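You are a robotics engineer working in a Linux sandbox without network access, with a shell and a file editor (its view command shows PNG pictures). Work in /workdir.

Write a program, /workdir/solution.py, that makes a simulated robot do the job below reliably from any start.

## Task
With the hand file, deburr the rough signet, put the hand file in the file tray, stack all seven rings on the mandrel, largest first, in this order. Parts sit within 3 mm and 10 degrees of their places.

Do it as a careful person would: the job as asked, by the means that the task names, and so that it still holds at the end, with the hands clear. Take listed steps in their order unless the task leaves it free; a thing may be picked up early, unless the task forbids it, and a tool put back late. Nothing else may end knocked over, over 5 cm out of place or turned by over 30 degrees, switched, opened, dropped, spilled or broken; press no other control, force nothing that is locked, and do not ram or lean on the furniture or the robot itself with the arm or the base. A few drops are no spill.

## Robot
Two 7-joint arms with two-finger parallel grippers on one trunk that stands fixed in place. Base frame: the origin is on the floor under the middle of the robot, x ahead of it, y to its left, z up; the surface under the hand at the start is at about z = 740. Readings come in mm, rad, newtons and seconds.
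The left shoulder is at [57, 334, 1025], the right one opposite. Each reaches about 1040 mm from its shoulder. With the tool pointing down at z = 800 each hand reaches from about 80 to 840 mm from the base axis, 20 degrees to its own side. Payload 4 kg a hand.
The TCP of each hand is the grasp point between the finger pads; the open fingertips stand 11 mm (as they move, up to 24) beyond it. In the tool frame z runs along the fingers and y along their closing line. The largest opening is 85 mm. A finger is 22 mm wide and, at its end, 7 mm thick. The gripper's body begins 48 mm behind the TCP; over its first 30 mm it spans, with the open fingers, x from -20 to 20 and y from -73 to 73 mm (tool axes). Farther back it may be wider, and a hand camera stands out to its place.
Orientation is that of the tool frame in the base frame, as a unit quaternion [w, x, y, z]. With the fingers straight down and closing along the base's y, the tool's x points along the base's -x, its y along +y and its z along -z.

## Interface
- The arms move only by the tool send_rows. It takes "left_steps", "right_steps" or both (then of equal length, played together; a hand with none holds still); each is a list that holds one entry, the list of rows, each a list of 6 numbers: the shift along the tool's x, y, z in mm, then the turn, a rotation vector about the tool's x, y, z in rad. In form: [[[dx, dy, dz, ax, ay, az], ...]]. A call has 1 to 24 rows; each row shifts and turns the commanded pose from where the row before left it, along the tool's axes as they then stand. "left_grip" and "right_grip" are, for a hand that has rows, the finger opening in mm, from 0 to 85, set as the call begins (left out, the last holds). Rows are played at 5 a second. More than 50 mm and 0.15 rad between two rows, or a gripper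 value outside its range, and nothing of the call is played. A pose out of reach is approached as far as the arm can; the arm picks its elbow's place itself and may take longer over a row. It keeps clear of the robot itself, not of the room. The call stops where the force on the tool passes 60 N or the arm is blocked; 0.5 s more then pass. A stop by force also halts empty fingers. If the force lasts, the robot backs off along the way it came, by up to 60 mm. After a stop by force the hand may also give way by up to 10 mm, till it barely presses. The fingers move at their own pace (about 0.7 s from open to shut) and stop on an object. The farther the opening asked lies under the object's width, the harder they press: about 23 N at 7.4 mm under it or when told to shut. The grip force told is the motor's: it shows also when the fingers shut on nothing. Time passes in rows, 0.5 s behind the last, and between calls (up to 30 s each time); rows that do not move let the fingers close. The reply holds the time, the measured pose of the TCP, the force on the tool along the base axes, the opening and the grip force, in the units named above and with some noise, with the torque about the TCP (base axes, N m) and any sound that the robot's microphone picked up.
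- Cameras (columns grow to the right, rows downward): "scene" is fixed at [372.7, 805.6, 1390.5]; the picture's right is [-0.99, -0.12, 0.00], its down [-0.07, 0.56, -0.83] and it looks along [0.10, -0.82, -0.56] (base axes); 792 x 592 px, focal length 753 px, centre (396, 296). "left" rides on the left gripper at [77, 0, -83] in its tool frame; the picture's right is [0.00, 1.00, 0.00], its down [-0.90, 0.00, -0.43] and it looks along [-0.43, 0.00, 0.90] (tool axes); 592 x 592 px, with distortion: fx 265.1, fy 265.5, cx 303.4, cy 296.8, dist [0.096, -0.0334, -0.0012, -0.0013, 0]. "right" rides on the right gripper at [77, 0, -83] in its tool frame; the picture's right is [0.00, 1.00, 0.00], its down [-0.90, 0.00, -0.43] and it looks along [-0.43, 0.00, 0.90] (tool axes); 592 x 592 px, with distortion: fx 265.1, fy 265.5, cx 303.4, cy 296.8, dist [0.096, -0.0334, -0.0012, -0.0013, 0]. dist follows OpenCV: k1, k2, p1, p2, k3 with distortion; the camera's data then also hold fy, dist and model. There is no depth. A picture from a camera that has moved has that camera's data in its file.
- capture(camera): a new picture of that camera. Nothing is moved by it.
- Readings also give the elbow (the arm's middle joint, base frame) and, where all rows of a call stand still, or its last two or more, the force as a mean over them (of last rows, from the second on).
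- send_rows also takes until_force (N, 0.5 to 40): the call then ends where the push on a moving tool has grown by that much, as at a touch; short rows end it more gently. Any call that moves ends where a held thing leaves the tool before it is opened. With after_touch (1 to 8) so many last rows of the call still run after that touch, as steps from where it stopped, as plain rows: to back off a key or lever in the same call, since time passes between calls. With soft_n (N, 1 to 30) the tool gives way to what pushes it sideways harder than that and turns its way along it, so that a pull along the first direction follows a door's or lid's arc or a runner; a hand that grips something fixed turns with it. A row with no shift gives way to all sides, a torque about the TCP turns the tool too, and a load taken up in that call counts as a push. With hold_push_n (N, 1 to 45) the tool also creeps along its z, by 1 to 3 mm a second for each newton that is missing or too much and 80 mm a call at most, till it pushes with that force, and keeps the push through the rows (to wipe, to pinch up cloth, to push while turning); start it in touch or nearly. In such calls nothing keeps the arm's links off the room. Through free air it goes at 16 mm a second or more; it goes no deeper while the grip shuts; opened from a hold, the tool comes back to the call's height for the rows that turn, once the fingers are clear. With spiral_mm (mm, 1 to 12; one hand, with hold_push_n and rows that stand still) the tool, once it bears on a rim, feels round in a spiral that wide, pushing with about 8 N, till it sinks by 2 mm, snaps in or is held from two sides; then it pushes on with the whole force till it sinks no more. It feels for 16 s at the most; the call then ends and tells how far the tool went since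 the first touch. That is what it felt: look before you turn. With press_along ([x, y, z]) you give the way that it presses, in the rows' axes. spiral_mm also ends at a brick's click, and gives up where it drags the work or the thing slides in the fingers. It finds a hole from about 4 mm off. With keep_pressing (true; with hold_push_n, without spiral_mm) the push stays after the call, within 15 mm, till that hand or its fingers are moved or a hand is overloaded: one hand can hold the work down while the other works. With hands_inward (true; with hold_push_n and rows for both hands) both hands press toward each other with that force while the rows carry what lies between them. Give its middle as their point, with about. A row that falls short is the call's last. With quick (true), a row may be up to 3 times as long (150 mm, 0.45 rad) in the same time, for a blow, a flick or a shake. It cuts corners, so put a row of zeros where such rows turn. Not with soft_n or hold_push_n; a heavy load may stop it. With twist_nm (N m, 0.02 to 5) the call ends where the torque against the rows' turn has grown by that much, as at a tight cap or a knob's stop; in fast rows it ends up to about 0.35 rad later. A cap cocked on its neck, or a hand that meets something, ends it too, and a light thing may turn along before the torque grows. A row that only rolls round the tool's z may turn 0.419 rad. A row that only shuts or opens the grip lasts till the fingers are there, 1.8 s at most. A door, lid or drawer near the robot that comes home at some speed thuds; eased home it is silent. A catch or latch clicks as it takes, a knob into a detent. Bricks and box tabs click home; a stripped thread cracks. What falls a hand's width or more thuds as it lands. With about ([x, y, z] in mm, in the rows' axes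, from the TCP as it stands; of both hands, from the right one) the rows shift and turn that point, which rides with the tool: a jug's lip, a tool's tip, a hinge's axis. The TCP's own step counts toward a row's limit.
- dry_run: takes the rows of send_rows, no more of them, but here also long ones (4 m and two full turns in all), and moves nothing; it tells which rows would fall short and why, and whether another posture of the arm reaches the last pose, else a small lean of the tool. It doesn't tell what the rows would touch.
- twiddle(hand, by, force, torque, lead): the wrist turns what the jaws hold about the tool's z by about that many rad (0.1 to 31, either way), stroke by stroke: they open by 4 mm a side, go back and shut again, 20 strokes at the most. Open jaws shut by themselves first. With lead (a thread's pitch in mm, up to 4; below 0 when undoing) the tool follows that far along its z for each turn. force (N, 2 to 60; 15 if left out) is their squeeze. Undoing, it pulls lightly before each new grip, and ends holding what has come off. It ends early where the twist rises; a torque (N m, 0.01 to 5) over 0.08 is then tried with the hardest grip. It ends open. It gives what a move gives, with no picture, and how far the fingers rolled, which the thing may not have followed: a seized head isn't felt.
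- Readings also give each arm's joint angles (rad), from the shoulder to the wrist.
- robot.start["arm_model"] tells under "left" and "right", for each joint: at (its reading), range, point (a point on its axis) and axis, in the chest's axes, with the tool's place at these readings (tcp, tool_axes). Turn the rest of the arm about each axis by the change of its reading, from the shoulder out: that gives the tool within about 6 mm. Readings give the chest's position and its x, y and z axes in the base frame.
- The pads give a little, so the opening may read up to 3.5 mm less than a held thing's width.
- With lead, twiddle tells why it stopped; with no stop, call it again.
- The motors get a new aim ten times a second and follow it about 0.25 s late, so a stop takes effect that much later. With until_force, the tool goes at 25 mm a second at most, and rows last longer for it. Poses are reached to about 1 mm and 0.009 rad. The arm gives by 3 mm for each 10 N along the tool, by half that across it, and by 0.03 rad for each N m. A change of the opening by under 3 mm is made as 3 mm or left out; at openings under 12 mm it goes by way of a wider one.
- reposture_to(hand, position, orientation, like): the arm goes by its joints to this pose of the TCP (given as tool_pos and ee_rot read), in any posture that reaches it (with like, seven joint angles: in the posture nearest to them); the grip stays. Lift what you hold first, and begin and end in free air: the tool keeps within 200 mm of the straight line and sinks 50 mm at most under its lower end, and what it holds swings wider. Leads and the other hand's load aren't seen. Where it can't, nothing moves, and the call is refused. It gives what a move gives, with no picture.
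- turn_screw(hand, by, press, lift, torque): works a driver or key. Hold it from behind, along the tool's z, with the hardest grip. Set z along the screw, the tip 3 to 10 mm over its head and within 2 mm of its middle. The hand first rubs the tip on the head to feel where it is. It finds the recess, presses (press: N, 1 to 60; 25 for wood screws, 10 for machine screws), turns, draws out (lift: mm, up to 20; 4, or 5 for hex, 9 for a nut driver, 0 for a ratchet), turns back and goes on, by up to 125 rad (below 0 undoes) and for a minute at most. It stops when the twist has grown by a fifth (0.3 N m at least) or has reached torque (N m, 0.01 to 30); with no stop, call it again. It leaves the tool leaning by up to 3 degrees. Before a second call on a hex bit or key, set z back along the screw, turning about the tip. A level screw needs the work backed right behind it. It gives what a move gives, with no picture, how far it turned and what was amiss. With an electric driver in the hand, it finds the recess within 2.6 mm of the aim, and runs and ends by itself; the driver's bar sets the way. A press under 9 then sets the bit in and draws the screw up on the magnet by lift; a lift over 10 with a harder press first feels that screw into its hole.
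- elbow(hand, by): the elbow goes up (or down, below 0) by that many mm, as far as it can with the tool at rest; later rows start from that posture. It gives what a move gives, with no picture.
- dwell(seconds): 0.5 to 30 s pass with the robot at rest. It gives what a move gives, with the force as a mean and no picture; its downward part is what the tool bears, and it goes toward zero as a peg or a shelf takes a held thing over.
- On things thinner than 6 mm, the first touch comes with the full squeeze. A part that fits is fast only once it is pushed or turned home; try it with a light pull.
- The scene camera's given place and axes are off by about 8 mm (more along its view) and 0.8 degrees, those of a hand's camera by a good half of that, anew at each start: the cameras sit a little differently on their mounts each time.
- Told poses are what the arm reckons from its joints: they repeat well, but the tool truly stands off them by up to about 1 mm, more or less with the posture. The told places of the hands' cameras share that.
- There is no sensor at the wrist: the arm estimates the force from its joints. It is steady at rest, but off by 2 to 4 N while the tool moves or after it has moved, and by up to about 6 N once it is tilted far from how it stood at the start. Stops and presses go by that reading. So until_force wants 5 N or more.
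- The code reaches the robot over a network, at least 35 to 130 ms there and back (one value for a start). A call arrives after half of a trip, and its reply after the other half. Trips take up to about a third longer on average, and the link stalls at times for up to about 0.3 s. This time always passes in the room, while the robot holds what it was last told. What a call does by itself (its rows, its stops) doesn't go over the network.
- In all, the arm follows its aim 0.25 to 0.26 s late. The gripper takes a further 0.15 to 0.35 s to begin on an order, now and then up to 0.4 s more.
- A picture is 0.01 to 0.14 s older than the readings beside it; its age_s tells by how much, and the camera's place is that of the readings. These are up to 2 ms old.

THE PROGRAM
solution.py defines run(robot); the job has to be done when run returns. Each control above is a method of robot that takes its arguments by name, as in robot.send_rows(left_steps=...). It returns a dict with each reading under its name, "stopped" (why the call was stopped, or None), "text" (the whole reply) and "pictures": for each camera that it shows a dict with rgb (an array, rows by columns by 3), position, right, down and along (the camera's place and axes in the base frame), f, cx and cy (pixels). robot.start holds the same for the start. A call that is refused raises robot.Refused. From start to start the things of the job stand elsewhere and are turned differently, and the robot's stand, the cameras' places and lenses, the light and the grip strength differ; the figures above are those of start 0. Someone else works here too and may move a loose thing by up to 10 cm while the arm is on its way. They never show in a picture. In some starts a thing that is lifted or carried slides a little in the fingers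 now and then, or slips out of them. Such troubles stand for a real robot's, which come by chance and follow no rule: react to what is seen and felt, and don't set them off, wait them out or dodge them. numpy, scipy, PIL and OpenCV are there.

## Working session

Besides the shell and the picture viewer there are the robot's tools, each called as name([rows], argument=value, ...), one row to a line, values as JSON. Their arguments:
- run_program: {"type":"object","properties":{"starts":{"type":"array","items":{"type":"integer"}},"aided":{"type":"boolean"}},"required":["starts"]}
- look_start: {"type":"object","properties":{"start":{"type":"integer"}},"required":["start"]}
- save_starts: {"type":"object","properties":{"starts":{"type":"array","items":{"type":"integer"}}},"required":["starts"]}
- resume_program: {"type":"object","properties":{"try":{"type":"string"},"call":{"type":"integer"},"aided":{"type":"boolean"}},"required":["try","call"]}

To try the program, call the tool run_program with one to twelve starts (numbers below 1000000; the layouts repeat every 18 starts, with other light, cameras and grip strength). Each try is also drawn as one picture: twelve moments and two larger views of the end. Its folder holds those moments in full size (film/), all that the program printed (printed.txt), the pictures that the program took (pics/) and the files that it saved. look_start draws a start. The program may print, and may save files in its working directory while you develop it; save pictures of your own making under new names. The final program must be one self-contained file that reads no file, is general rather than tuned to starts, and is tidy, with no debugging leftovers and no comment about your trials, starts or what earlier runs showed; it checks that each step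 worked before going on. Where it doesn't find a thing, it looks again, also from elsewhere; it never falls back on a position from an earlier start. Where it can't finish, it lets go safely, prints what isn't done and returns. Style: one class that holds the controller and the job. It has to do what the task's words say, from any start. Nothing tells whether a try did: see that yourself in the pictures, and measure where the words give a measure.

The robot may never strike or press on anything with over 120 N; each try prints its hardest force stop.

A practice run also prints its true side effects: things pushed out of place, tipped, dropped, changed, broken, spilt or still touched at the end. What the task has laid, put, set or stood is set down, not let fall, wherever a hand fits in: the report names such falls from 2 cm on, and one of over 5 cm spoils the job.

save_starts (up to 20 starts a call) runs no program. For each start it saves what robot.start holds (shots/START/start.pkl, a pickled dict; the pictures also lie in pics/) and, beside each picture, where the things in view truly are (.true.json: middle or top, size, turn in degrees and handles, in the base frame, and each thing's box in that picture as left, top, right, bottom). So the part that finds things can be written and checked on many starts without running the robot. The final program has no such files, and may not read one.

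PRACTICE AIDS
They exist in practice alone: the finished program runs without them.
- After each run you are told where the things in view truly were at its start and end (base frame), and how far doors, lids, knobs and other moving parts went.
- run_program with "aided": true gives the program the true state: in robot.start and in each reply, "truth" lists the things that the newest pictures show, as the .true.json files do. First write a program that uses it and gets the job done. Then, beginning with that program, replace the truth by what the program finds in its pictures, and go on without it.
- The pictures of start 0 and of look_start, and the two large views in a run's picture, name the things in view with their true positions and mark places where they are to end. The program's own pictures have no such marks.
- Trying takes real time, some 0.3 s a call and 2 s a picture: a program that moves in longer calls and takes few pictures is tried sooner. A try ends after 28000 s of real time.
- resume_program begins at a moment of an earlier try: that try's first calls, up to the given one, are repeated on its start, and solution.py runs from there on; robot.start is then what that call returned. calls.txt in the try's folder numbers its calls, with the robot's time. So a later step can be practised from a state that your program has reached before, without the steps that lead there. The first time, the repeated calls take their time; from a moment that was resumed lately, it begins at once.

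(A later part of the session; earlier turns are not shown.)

View /tmp/m_scene0.png

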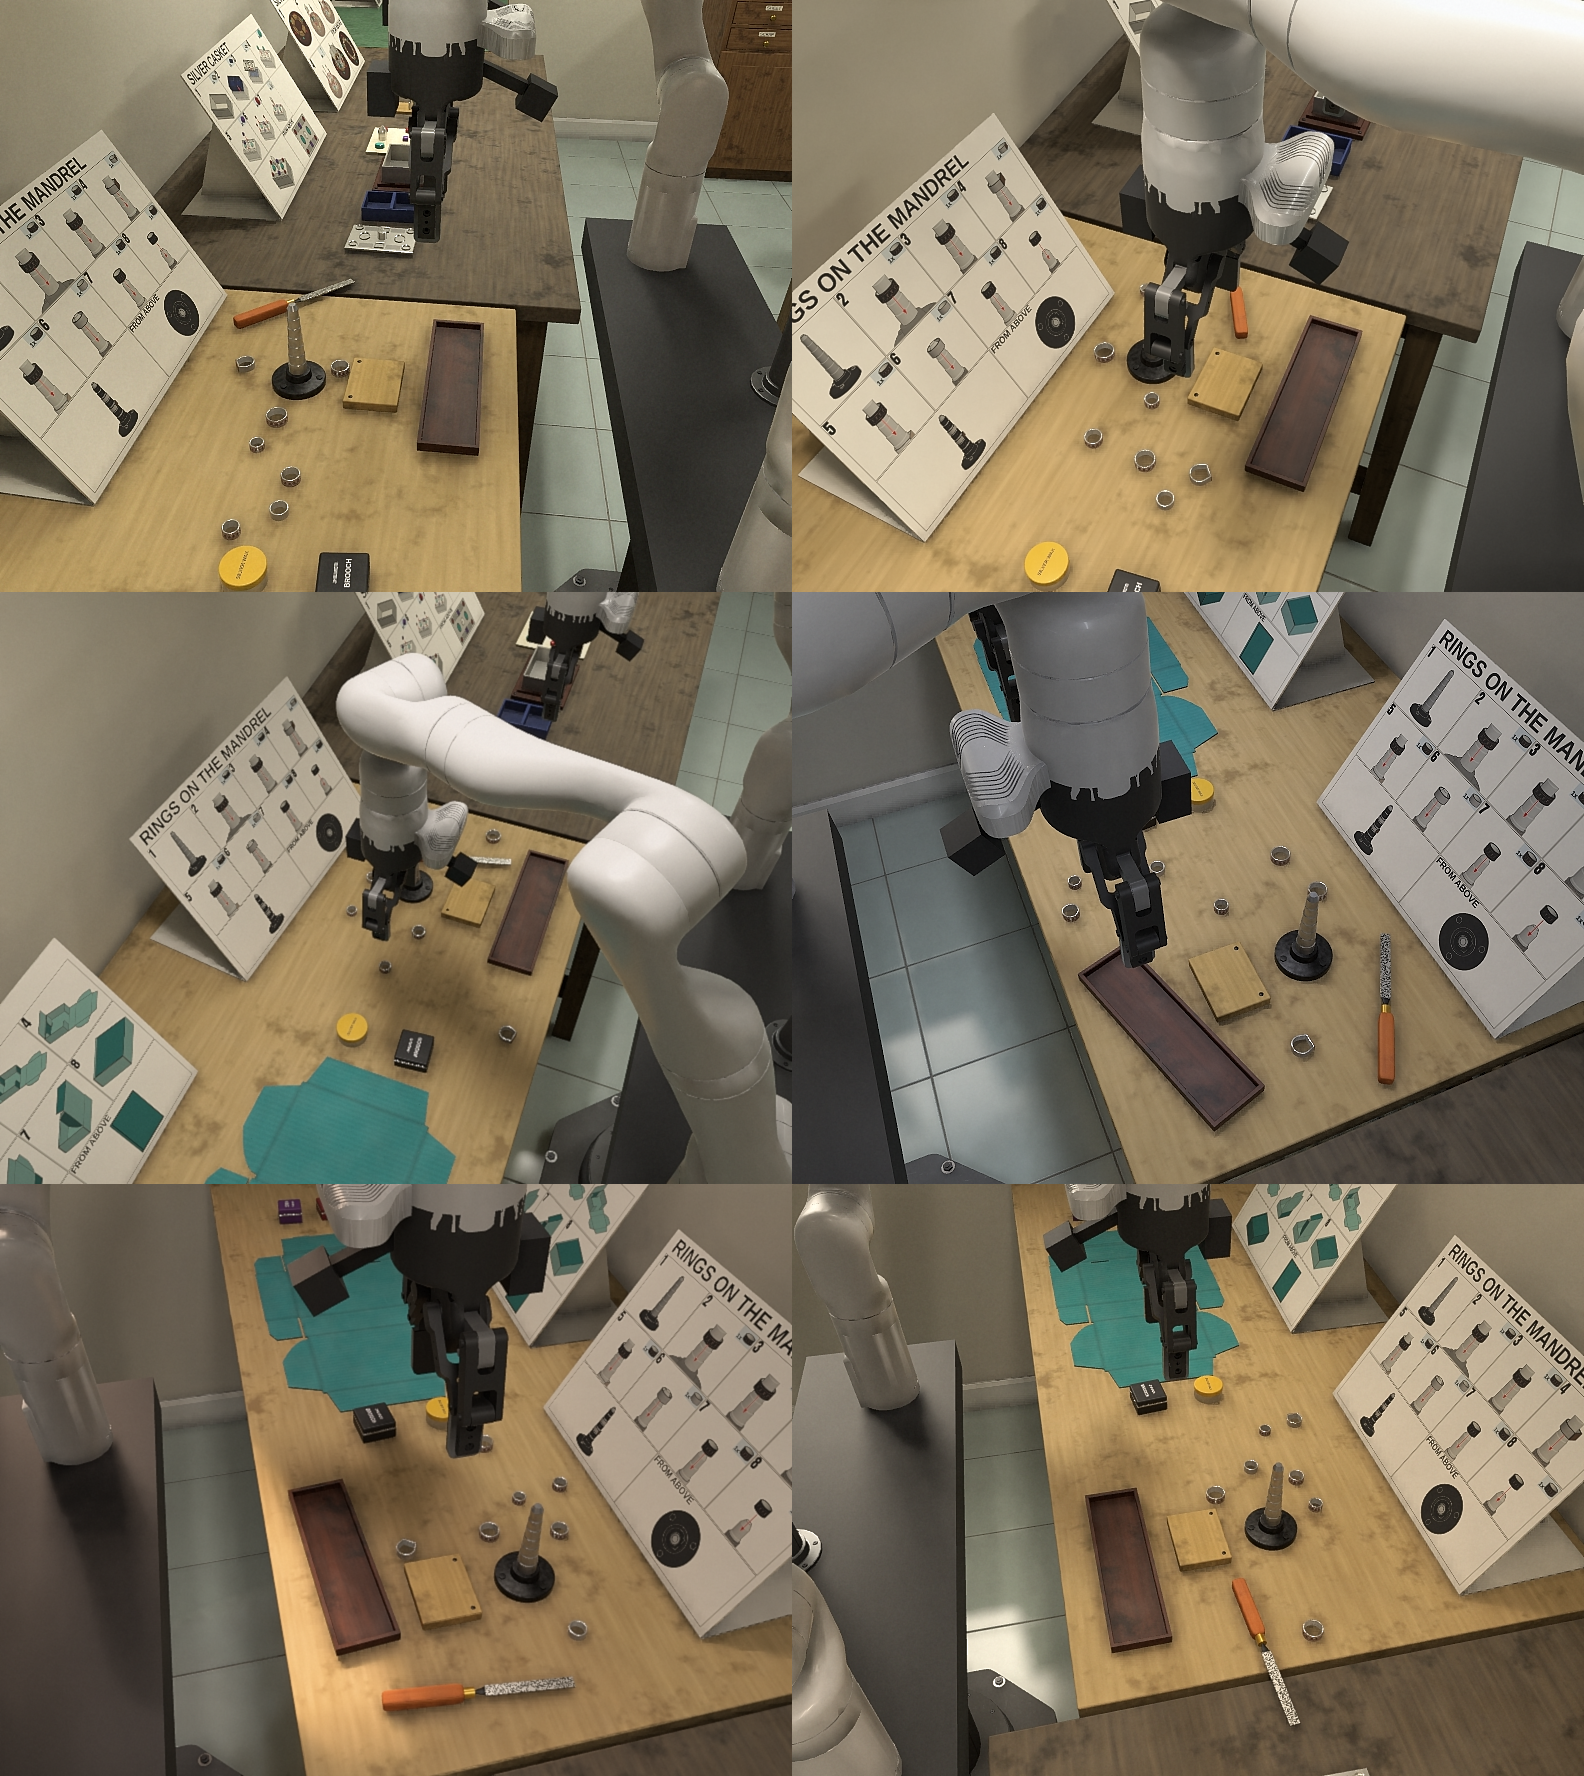

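View /tmp/m_scene1.png

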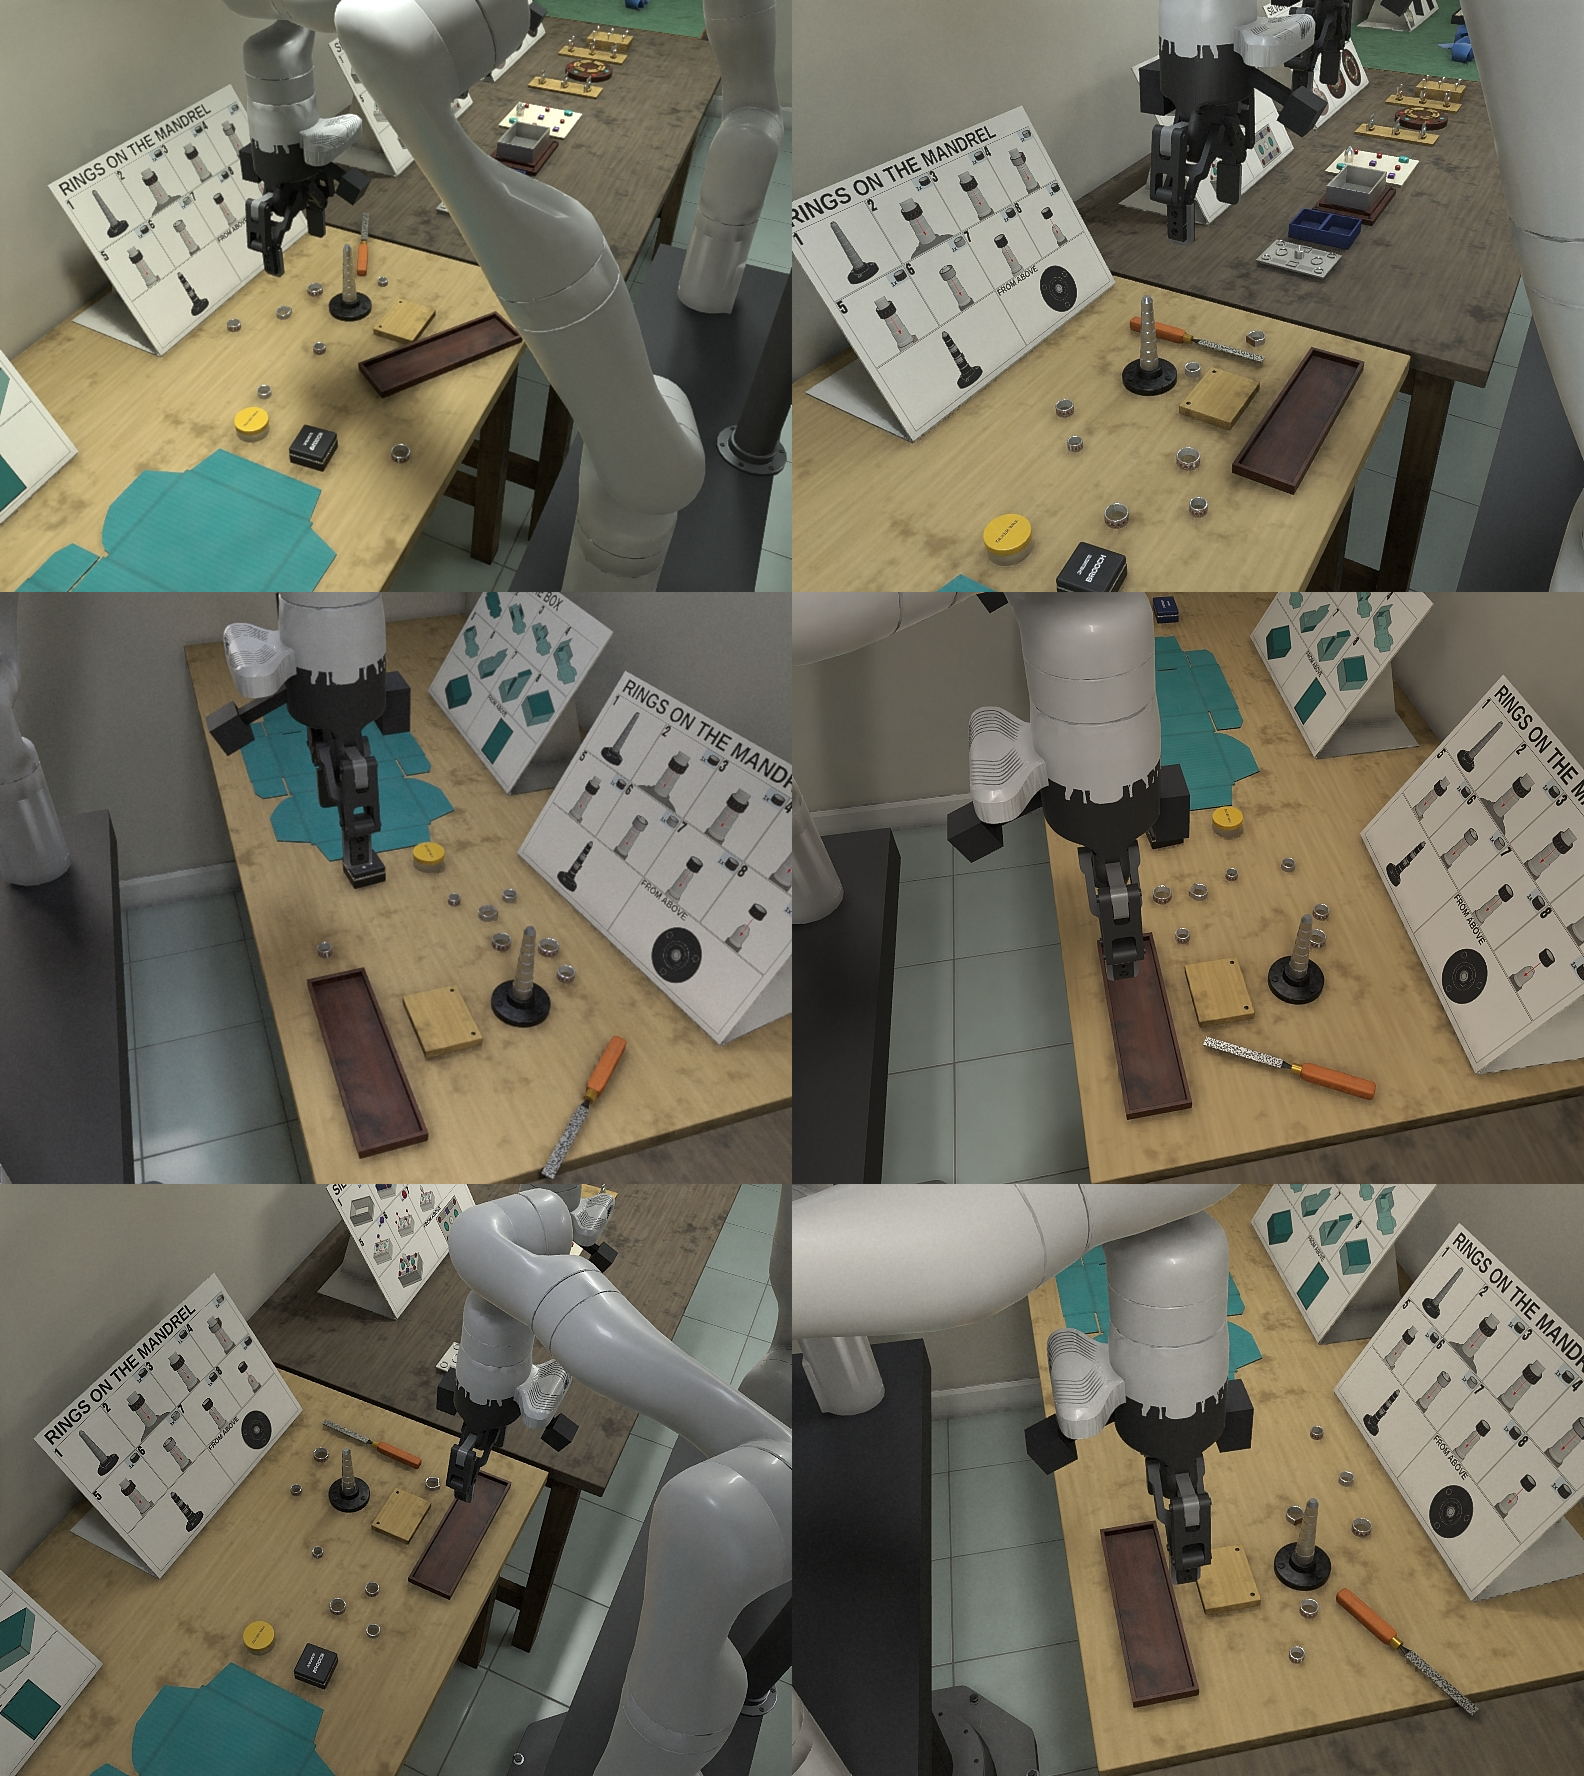

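View /tmp/m_scene2.png

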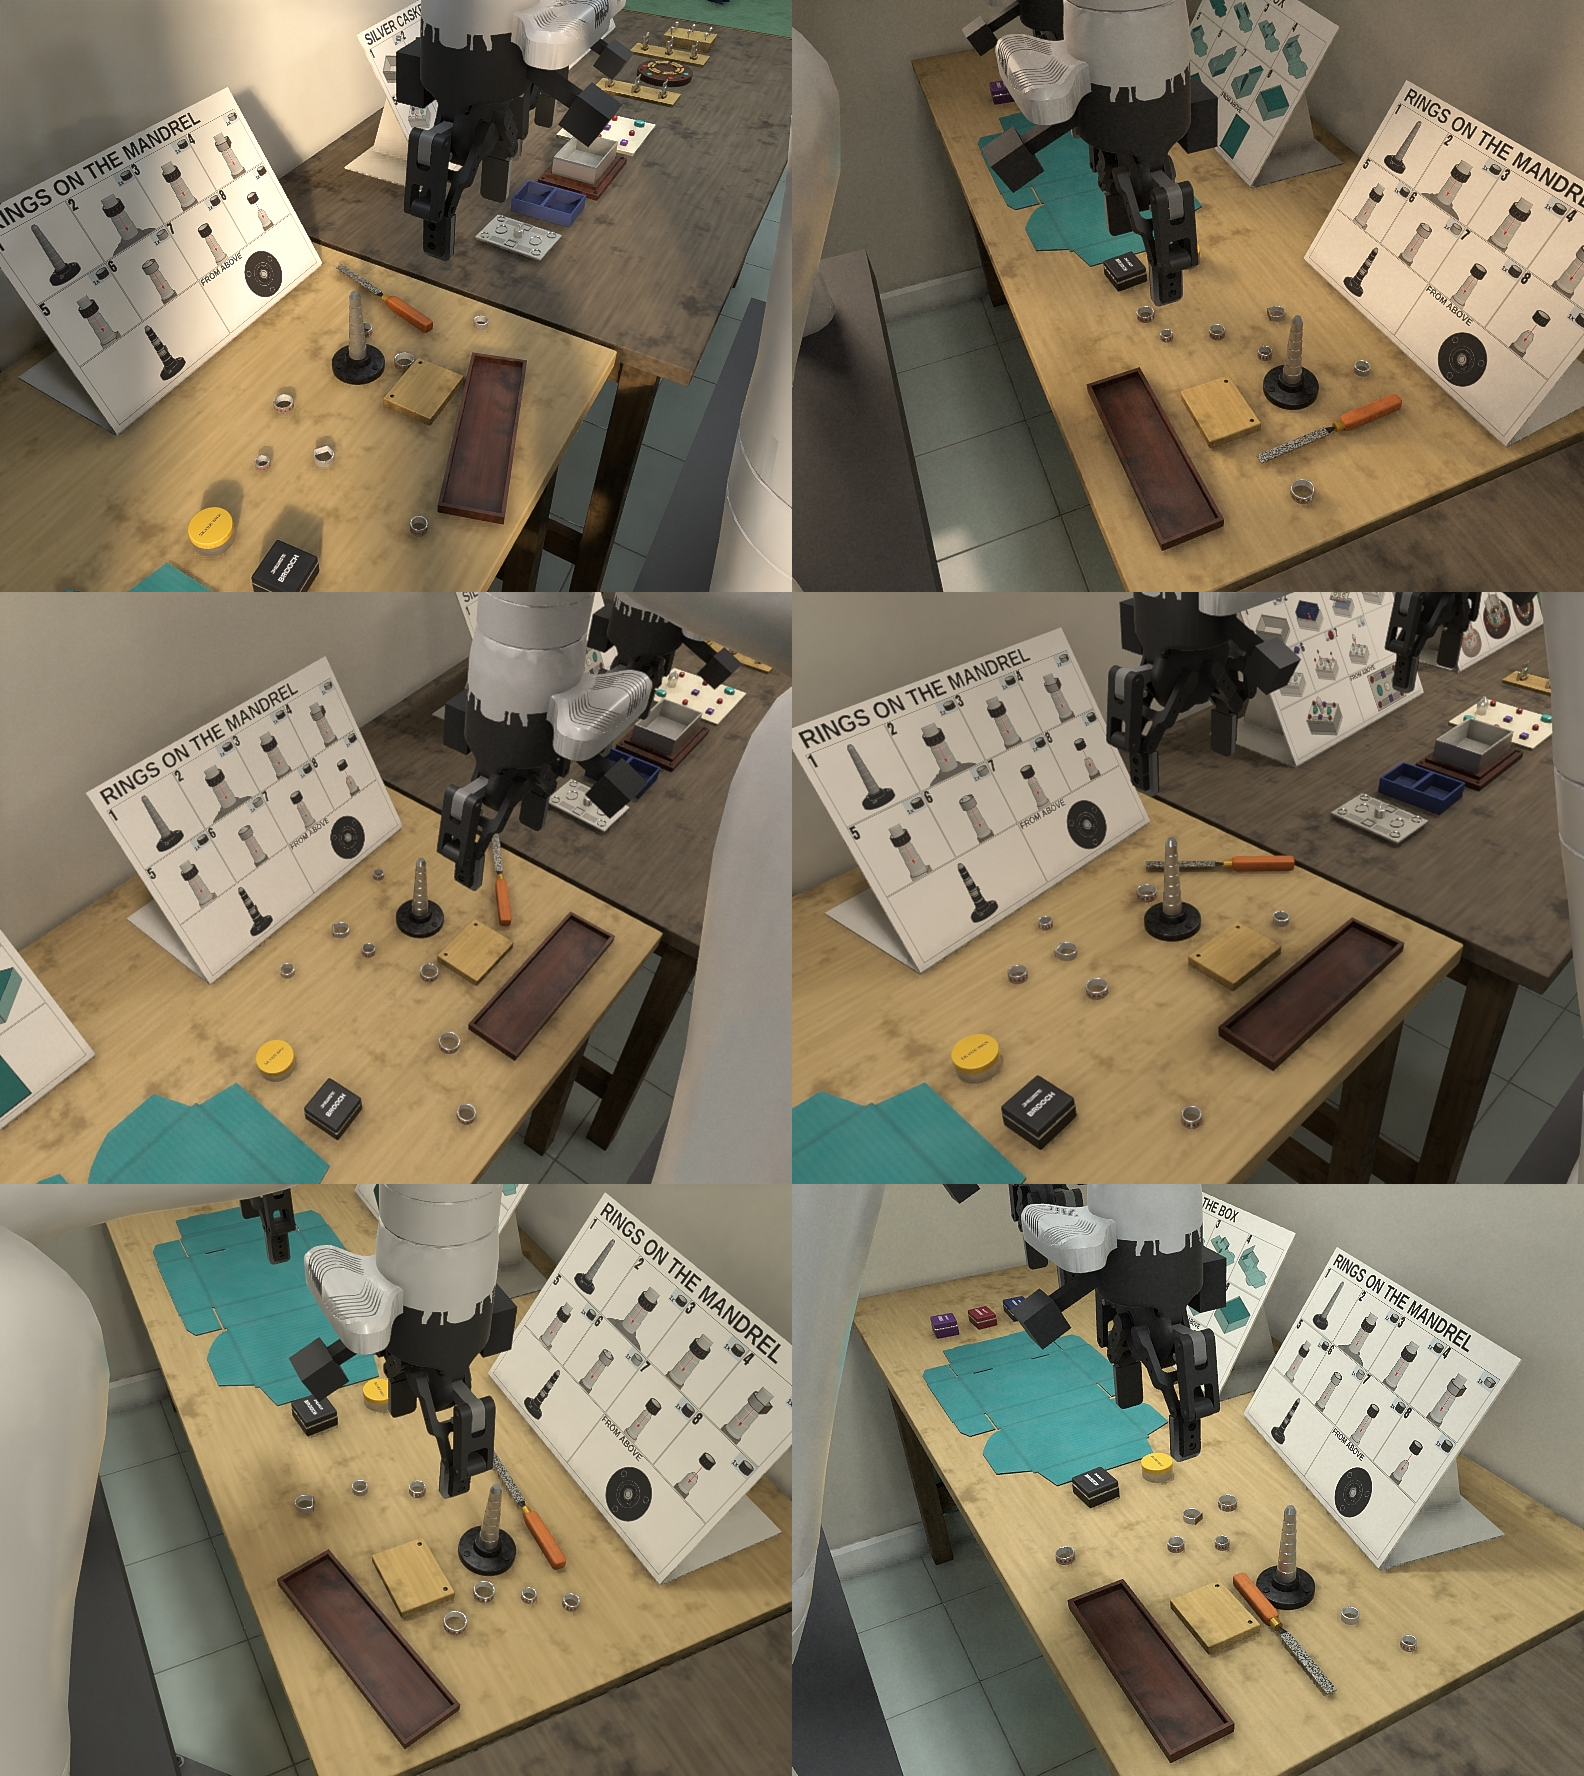

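```bash
mkdir -p /workdir/dev; cd /workdir; cat > dev/base.py <<'EOF'
import numpy as np, cv2, json, pickle
from scipy.spatial.transform import Rotation as Rot
def qmat(q): return Rot.from_quat([q[1],q[2],q[3],q[0]]).as_matrix()
DOWN=np.diag([-1.,1,-1])
def Rz(a): return Rot.from_rotvec([0,0,a]).as_matrix()
def Ry(a): return Rot.from_rotvec([0,a,0]).as_matrix()
def Rx(a): return Rot.from_rotvec([a,0,0]).as_matrix()
CAM=np.array([77.,0,-83])
class B:
    def __init__(s,robot):
        s.r=robot; s.last=robot.start
    def pose(s,h):
        return np.array(s.last[h+'_tool_pos'],float),qmat(s.last[h+'_ee_rot'])
    def rows(s,p0,R0,p1,R1,step=40,turn=0.13):
        rv=Rot.from_matrix(R0.T@R1).as_rotvec()
        n=max(1,int(np.ceil(max(np.linalg.norm(p1-p0)/step,np.linalg.norm(rv)/turn))))
        out=[];R=R0
        for i in range(n):
            out.append([*(R.T@(p1-p0)/n),*(rv/n)]); R=R@Rot.from_rotvec(rv/n).as_matrix()
        return [[float(v) for v in r] for r in out]
    def send(s,h,rows,grip=None,**kw):
        for i in range(0,len(rows),24):
            a={h+'_steps':[rows[i:i+24]]}
            if grip is not None: a[h+'_grip']=grip
            s.last=s.r.send_rows(**a,**kw)
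            if s.last['stopped']: print('STOP',s.last['stopped']); break
        return s.last
    def go(s,h,p,R=None,grip=None,step=40,**kw):
        p0,R0=s.pose(h)
        if R is None: R=R0
        r=s.send(h,s.rows(p0,R0,np.array(p,float),R,step),grip,**kw)
        p1,R1=s.pose(h)
        print(h,'t',r['t'],'to',np.round(p,1),'err',np.round(p1-p,2),np.round(Rot.from_matrix(R1@R.T).as_rotvec(),4),'F',r[h+'_contact_force'],'w',r[h+'_grip_width'],r[h+'_grip_force'],list(r.get('pictures',{})))
        return r
    def truth(s,name):
        return [t for t in s.r.start['truth'] if t['name']==name]
EOF
cat > dev/e1.py <<'EOF'
def run(robot):
    b=B(robot)
    print(robot.start['truth'] if not isinstance(robot.start['truth'],list) else len(robot.start['truth']))
    print([m for m in dir(robot) if not m.startswith('_')])
    h='right'
    b.go('left',[400,400,1095])
    print(b.last['text'])
    # card view
    R=Ry(-0.4)@DOWN
    b.go(h,[620,40,1000],R)
    r=robot.capture(camera=h); print(r.keys(), r['text'])
    sg=np.array([664,37,745.])
    b.go(h,[664,0,930],Rz(np.pi/2)@DOWN); robot.capture(camera=h)
    b.go(h,[664,37,800],Rz(np.pi/2)@DOWN); robot.capture(camera=h)
    b.go(h,[664,37,770],Rz(np.pi/2)@DOWN); robot.capture(camera=h)
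    b.go(h,[664,90,765],Rz(np.pi/2)@DOWN); robot.capture(camera=h)
    b.go(h,[664,37,930],Rz(np.pi/2)@DOWN)
    b.go(h,[590,45,900],DOWN); robot.capture(camera=h)
    b.go(h,[629,-117,900],DOWN); robot.capture(camera=h)
    b.go(h,[629,-117,800],DOWN); robot.capture(camera=h)
    robot.capture(camera='scene')
EOF
cat dev/base.py dev/e1.py > solution.py
```

```text
(no output)
```

run_program(starts=[0], aided=true)

```text
start 0: the program ran to its end; ended at 18 s after 19 calls; force stops 0; side effects: none; picture: runs/002_start0/film.png
truly, at the start (base frame, mm): hand file middle [629.0, -117.0, 748.0], turned -138.0 degrees; rough signet middle [664.0, 37.0, 745.0], turned 29.0 degrees; file tray top [380.0, 40.0, 744.0], turned -90.0 degrees; filigree ring middle [596.0, 136.0, 745.0], turned 130.0 degrees; filigree ring middle [534.0, 32.0, 745.0], turned -98.0 degrees; filigree ring middle [555.0, 230.0, 745.0], turned 15.0 degrees; plain band middle [557.0, 279.0, 745.0], turned -51.0 degrees; filigree ring middle [601.0, 311.0, 745.0], turned -15.0 degrees; filigree ring middle [608.0, 185.0, 745.0], turned -68.0 degrees; brooch case middle [470.0, 365.0, 754.0], turned -84.0 degrees; file tray middle [380.0, 40.0, 747.0], turned -90.0 degrees; casket lid middle [525.0, -325.0, 756.0], turned -2.0 degrees; tin middle [570.0, 365.0, 752.0], turned -90.0 degrees; teal box lid flap middle [510.0, 439.0, 741.0], turned to 0.0 degrees (shut 90.0, open 0.0)
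truly, at the end (base frame, mm): hand file middle [629.0, -117.0, 748.0], turned -138.0 degrees; rough signet middle [664.0, 37.0, 745.0], turned 29.0 degrees; file tray top [380.0, 40.0, 744.0], turned -90.0 degrees; filigree ring middle [596.0, 136.0, 745.0], turned 130.0 degrees; filigree ring middle [534.0, 32.0, 745.0], turned -98.0 degrees; filigree ring middle [555.0, 230.0, 745.0], turned 15.0 degrees; plain band middle [557.0, 279.0, 745.0], turned -51.0 degrees; filigree ring middle [601.0, 311.0, 745.0], turned -15.0 degrees; filigree ring middle [608.0, 185.0, 745.0], turned -68.0 degrees; casket lid middle [525.0, -325.0, 756.0], turned -2.0 degrees; leaflet middle [846.0, 80.0, 873.0], turned -93.0 degrees; file tray middle [380.0, 40.0, 747.0], turned -90.0 degrees; velvet liner middle [520.0, -438.0, 754.0], turned 1.0 degrees; brooch case middle [470.0, 365.0, 754.0], turned -84.0 degrees; teal box lid flap middle [510.0, 439.0, 741.0], turned to 0.0 degrees (shut 90.0, open 0.0); teal box right lid wing middle [391.0, 537.0, 741.0], turned to 0.0 degrees (shut 90.0, open 0.0)
truly, parts that move: teal box lid flap turns from 90 (shut) to 0 (open) degrees: 0 at the start, 0 to 0 on the way, 0 at the end; teal box right lid wing turns from 90 (shut) to 0 (open) degrees: 0 at the start, 0 to 0 on the way, 0 at the end; teal box lid turns from 90 (shut) to 0 (open) degrees: 0 at the start, 0 to 0 on the way, 0 at the end
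14
['Refused', 'start']
left t 2.3 to [ 400  400 1095] err [ 0.1 -1.  -0.1] [ 0.     0.    -0.002] F [0.8, -2.7, -0.5] w 85.2 0.1 []
t: 2.3
left_tool_pos: [400.1, 399.0, 1094.9]
left_ee_rot: [0.0, 0.001, 1.0, 0.0]
left_contact_force: [0.8, -2.7, -0.5]
left_wrist_torque: [0.3, -0.02, 0.1]
left_grip_width: 85.2
left_grip_force: 0.1
left_joint angles: [-1.227, 0.588, -1.724, 1.587, 0.581, 1.644, 2.662]
left_elbow: [124.9, 548.9, 1378.0]
right_tool_pos: [440.0, -133.0, 1078.1]
right_ee_rot: [0.0, 0.0, 1.0, 0.0]
right_contact_force: [-0.4, 0.3, 0.6]
right_wrist_torque: [0.0, -0.07, 0.03]
right_grip_width: 85.2
right_grip_force: 0.0
right_joint angles: [-0.01, 0.36, -0.712, 1.405, 0.234, 1.463, 2.445]
right_elbow: [204.1, -338.0, 1420.0]
left joints allow a turn about the tool's z of: [0.873, -6.283]
chest position: [-0.0, -0.1, 1025.0]
chest axes: [[1.0, 0.0, 0.0], [0.0, 1.0, 0.0], [0.0, 0.0, 1.0]]
right t 5.1 to [ 620   40 1000] err [ 0.6 -0.4 -0.5] [-0.002   0.0032 -0.0004] F [-0.1, 0.3, 0.2] w 85.2 0.1 []
dict_keys(['stopped', 'text', 'taken', 'truth', 'pictures']) taken
right t 8.6 to [664   0 930] err [-17.1  15.2  27.9] [ 0.1281 -0.1281 -0.6086] F [0.3, 0.2, 0.5] w 85.2 0.0 []
right t 9.5 to [664  37 800] err [-17.2 -22.6 155.9] [ 0.1266 -0.1266 -0.6087] F [0.7, -0.4, 1.0] w 85.2 0.1 []
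right t 11.2 to [664  37 770] err [-18.  -21.9 184.2] [ 0.1281 -0.1281 -0.6086] F [-0.3, 0.2, 1.2] w 85.2 0.1 []
right t 12.0 to [664  90 765] err [-17.9 -75.  188.2] [ 0.1281 -0.1281 -0.6086] F [1.0, 0.5, 1.0] w 85.2 0.0 []
right t 12.9 to [664  37 930] err [-18.  -21.9  23.2] [ 0.1281 -0.1281 -0.6086] F [0.8, 0.6, 1.0] w 85.2 0.0 []
right t 15.1 to [590  45 900] err [0.1 0.2 0.1] [0.    0.006 0.   ] F [0.6, -1.1, 0.1] w 85.2 0.1 []
right t 16.8 to [ 629 -117  900] err [0.  0.3 0.8] [0.002 0.002 0.006] F [-0.4, -1.2, -0.6] w 85.2 0.1 []
right t 18.1 to [ 629 -117  800] err [ 0.5 -0.8 -0.5] [-0.004 -0.008 -0.004] F [-0.3, -1.0, 0.1] w 85.2 0.1 []
```

```bash
cd /workdir; ls runs/002_start0 runs/002_start0/pics; cat runs/002_start0/calls.txt
```

```text
runs/002_start0:
calls.txt
film
film.png
pics
printed.txt
solution.py

runs/002_start0/pics:
000_left.json
000_left.png
000_right.json
000_right.png
000_scene.json
000_scene.png
004_right.json
004_right.png
006_right.json
006_right.png
008_right.json
008_right.png
011_right.json
011_right.png
013_right.json
013_right.png
016_right.json
016_right.png
019_right.json
019_right.png
021_right.json
021_right.png
022_scene.json
022_scene.png
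1 2.3 s send_rows
2 5.1 s send_rows
3 5.2 s capture
4 8.6 s send_rows
5 8.7 s capture
6 9.5 s send_rows
7 9.6 s capture
8 11.2 s send_rows
9 11.2 s capture
10 12.0 s send_rows
11 12.1 s capture
12 12.9 s send_rows
13 15.1 s send_rows
14 15.2 s capture
15 16.8 s send_rows
16 16.9 s capture
17 18.1 s send_rows
18 18.2 s capture
19 18.3 s capture
```

View /workdir/runs/002_start0/film.png

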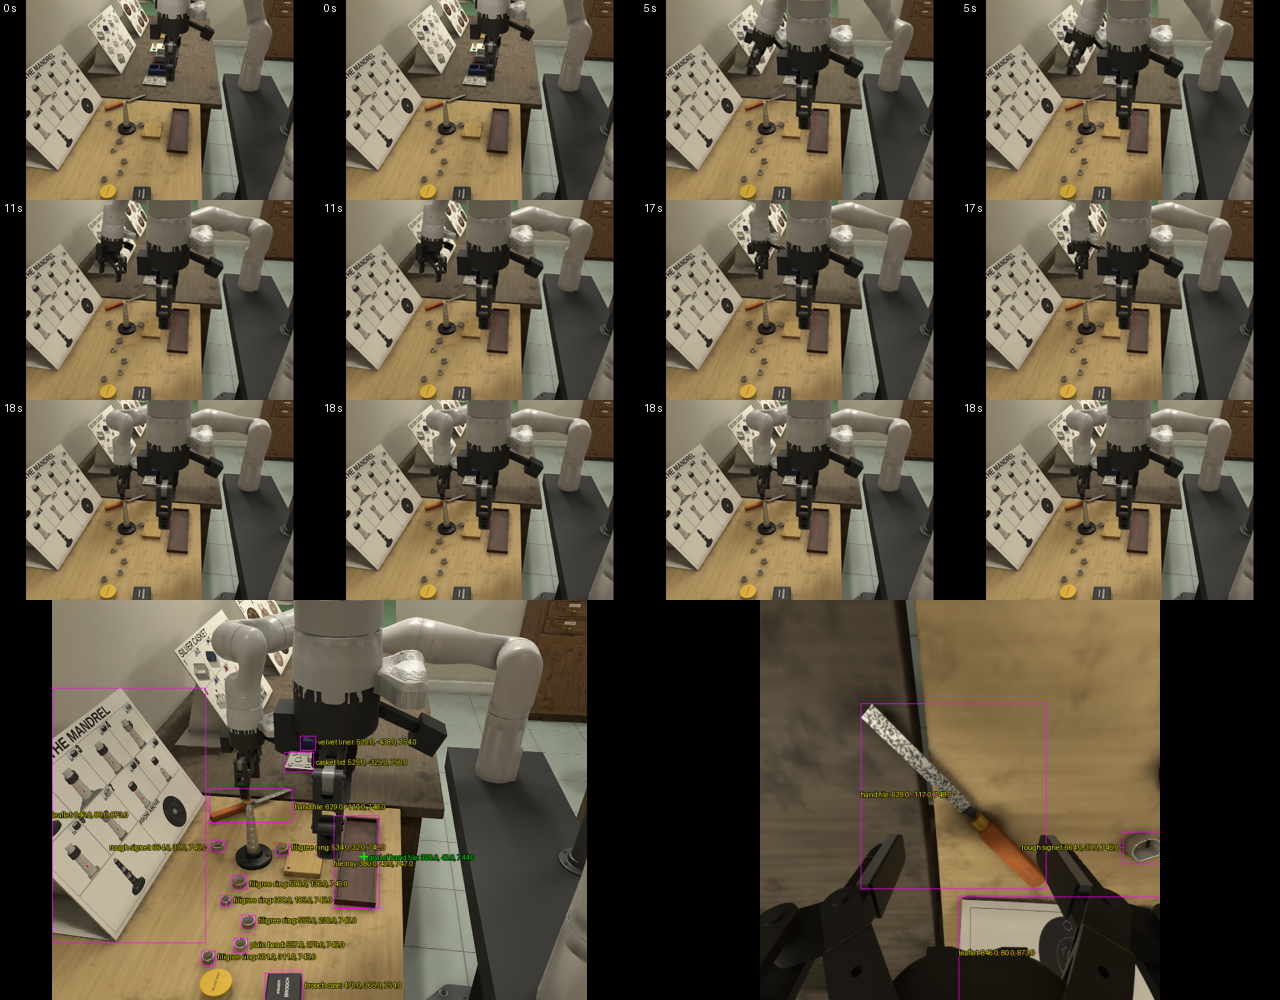

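```bash
cd /workdir; cat > dev/mont.py <<'EOF'
import sys,cv2,numpy as np
# usage: mont.py out cols scale file[:x0,y0,x1,y1] ...
out,cols,size=sys.argv[1],int(sys.argv[2]),int(sys.argv[3])
ims=[]
for a in sys.argv[4:]:
    f,*c=a.split(':'); im=cv2.imread(f)
    if c:
        x0,y0,x1,y1=map(int,c[0].split(',')); im=im[y0:y1,x0:x1]
    k=size/max(im.shape[:2]); im=cv2.resize(im,None,fx=k,fy=k,interpolation=cv2.INTER_CUBIC if k>1 else cv2.INTER_AREA)
    t=np.zeros((size,size,3),np.uint8); t[:im.shape[0],:im.shape[1]]=im[:size,:size]
    cv2.putText(t,f.split('/')[-1][:-4],(3,14),0,0.45,(0,255,0),1); ims.append(t)
while len(ims)%cols: ims.append(np.zeros_like(ims[0]))
cv2.imwrite(out,np.vstack([np.hstack(ims[i:i+cols]) for i in range(0,len(ims),cols)]))
EOF
P=runs/002_start0/pics; python3 dev/mont.py /tmp/a.png 2 800 $P/004_right.png:130,100,480,450 $P/016_right.png $P/021_right.png:500,320,592,412 $P/006_right.png
```

```text
(no output)
```

View /tmp/a.png

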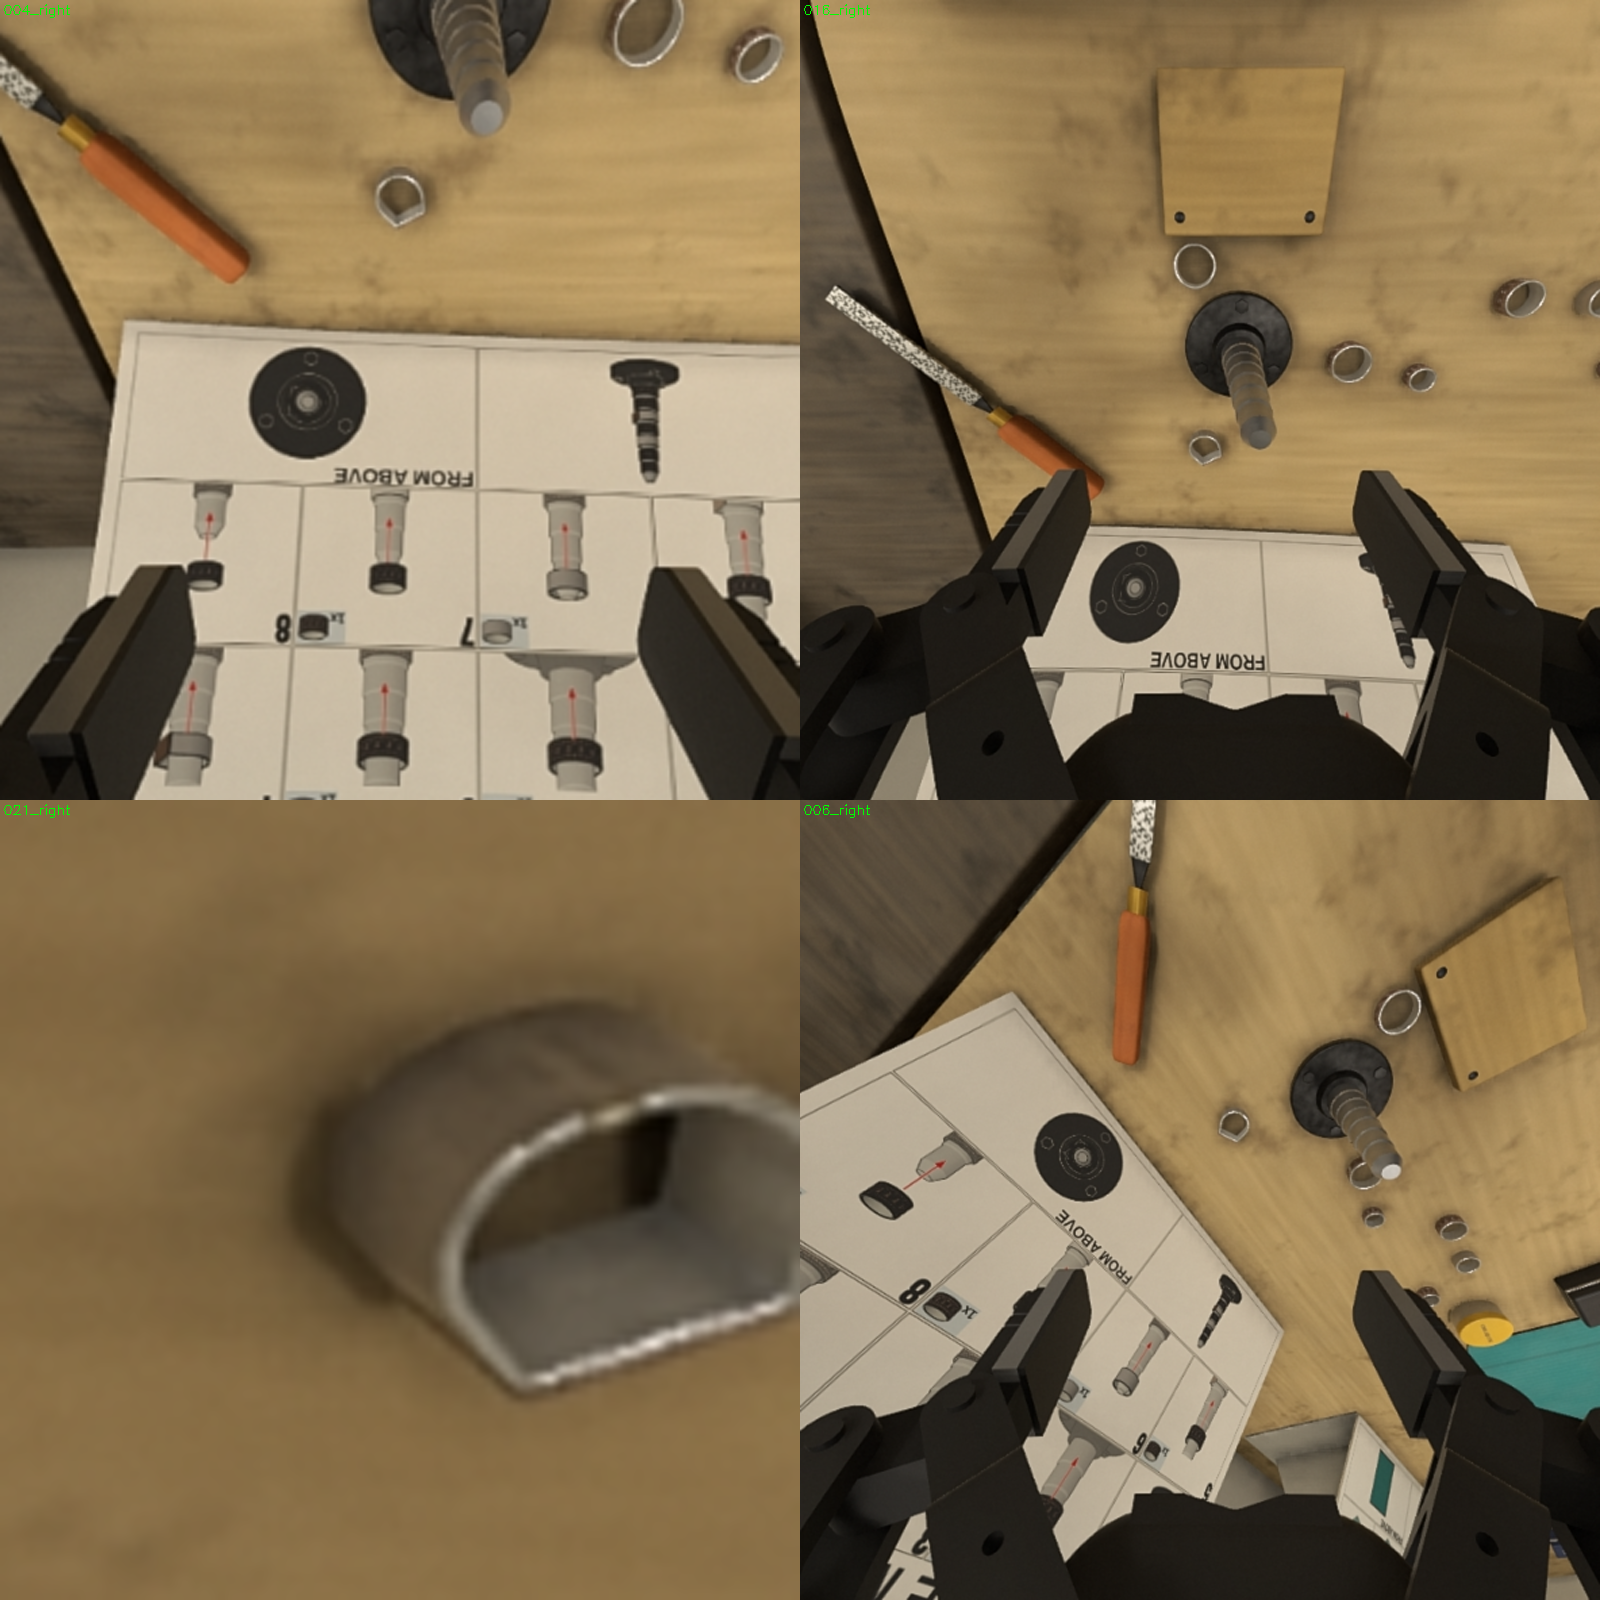

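```bash
cd /workdir; cat > dev/e2.py <<'EOF'
def run(robot):
    b=B(robot)
    h='left'
    sg=np.array(b.truth('rough signet')[0]['centre'])
    print(sg)
    b.go('right',[400,-400,1095])
    b.go(h,sg+[0,0,200],DOWN)
    for a in [0,60,120,180,240]:
        R=Rz(np.radians(a))@DOWN
        b.go(h,sg+[0,0,60],R)
        b.go(h,sg+R@[-0,0,-28],R); robot.capture(camera=h)
    b.go(h,sg+[0,0,200],Rz(2)@DOWN)
    b.go(h,sg+[0,0,250],DOWN)
    # card
    R=Ry(-0.7)@DOWN
    for y in [-140,-20,100]:
        b.go(h,[790,y,960],R); robot.capture(camera=h)
    for y in [100,-20,-140]:
        b.go(h,[760,y,885],R); robot.capture(camera=h)
    b.go(h,[600,0,1000],R)
EOF
cat dev/base.py dev/e2.py > solution.py
```

```text
(no output)
```

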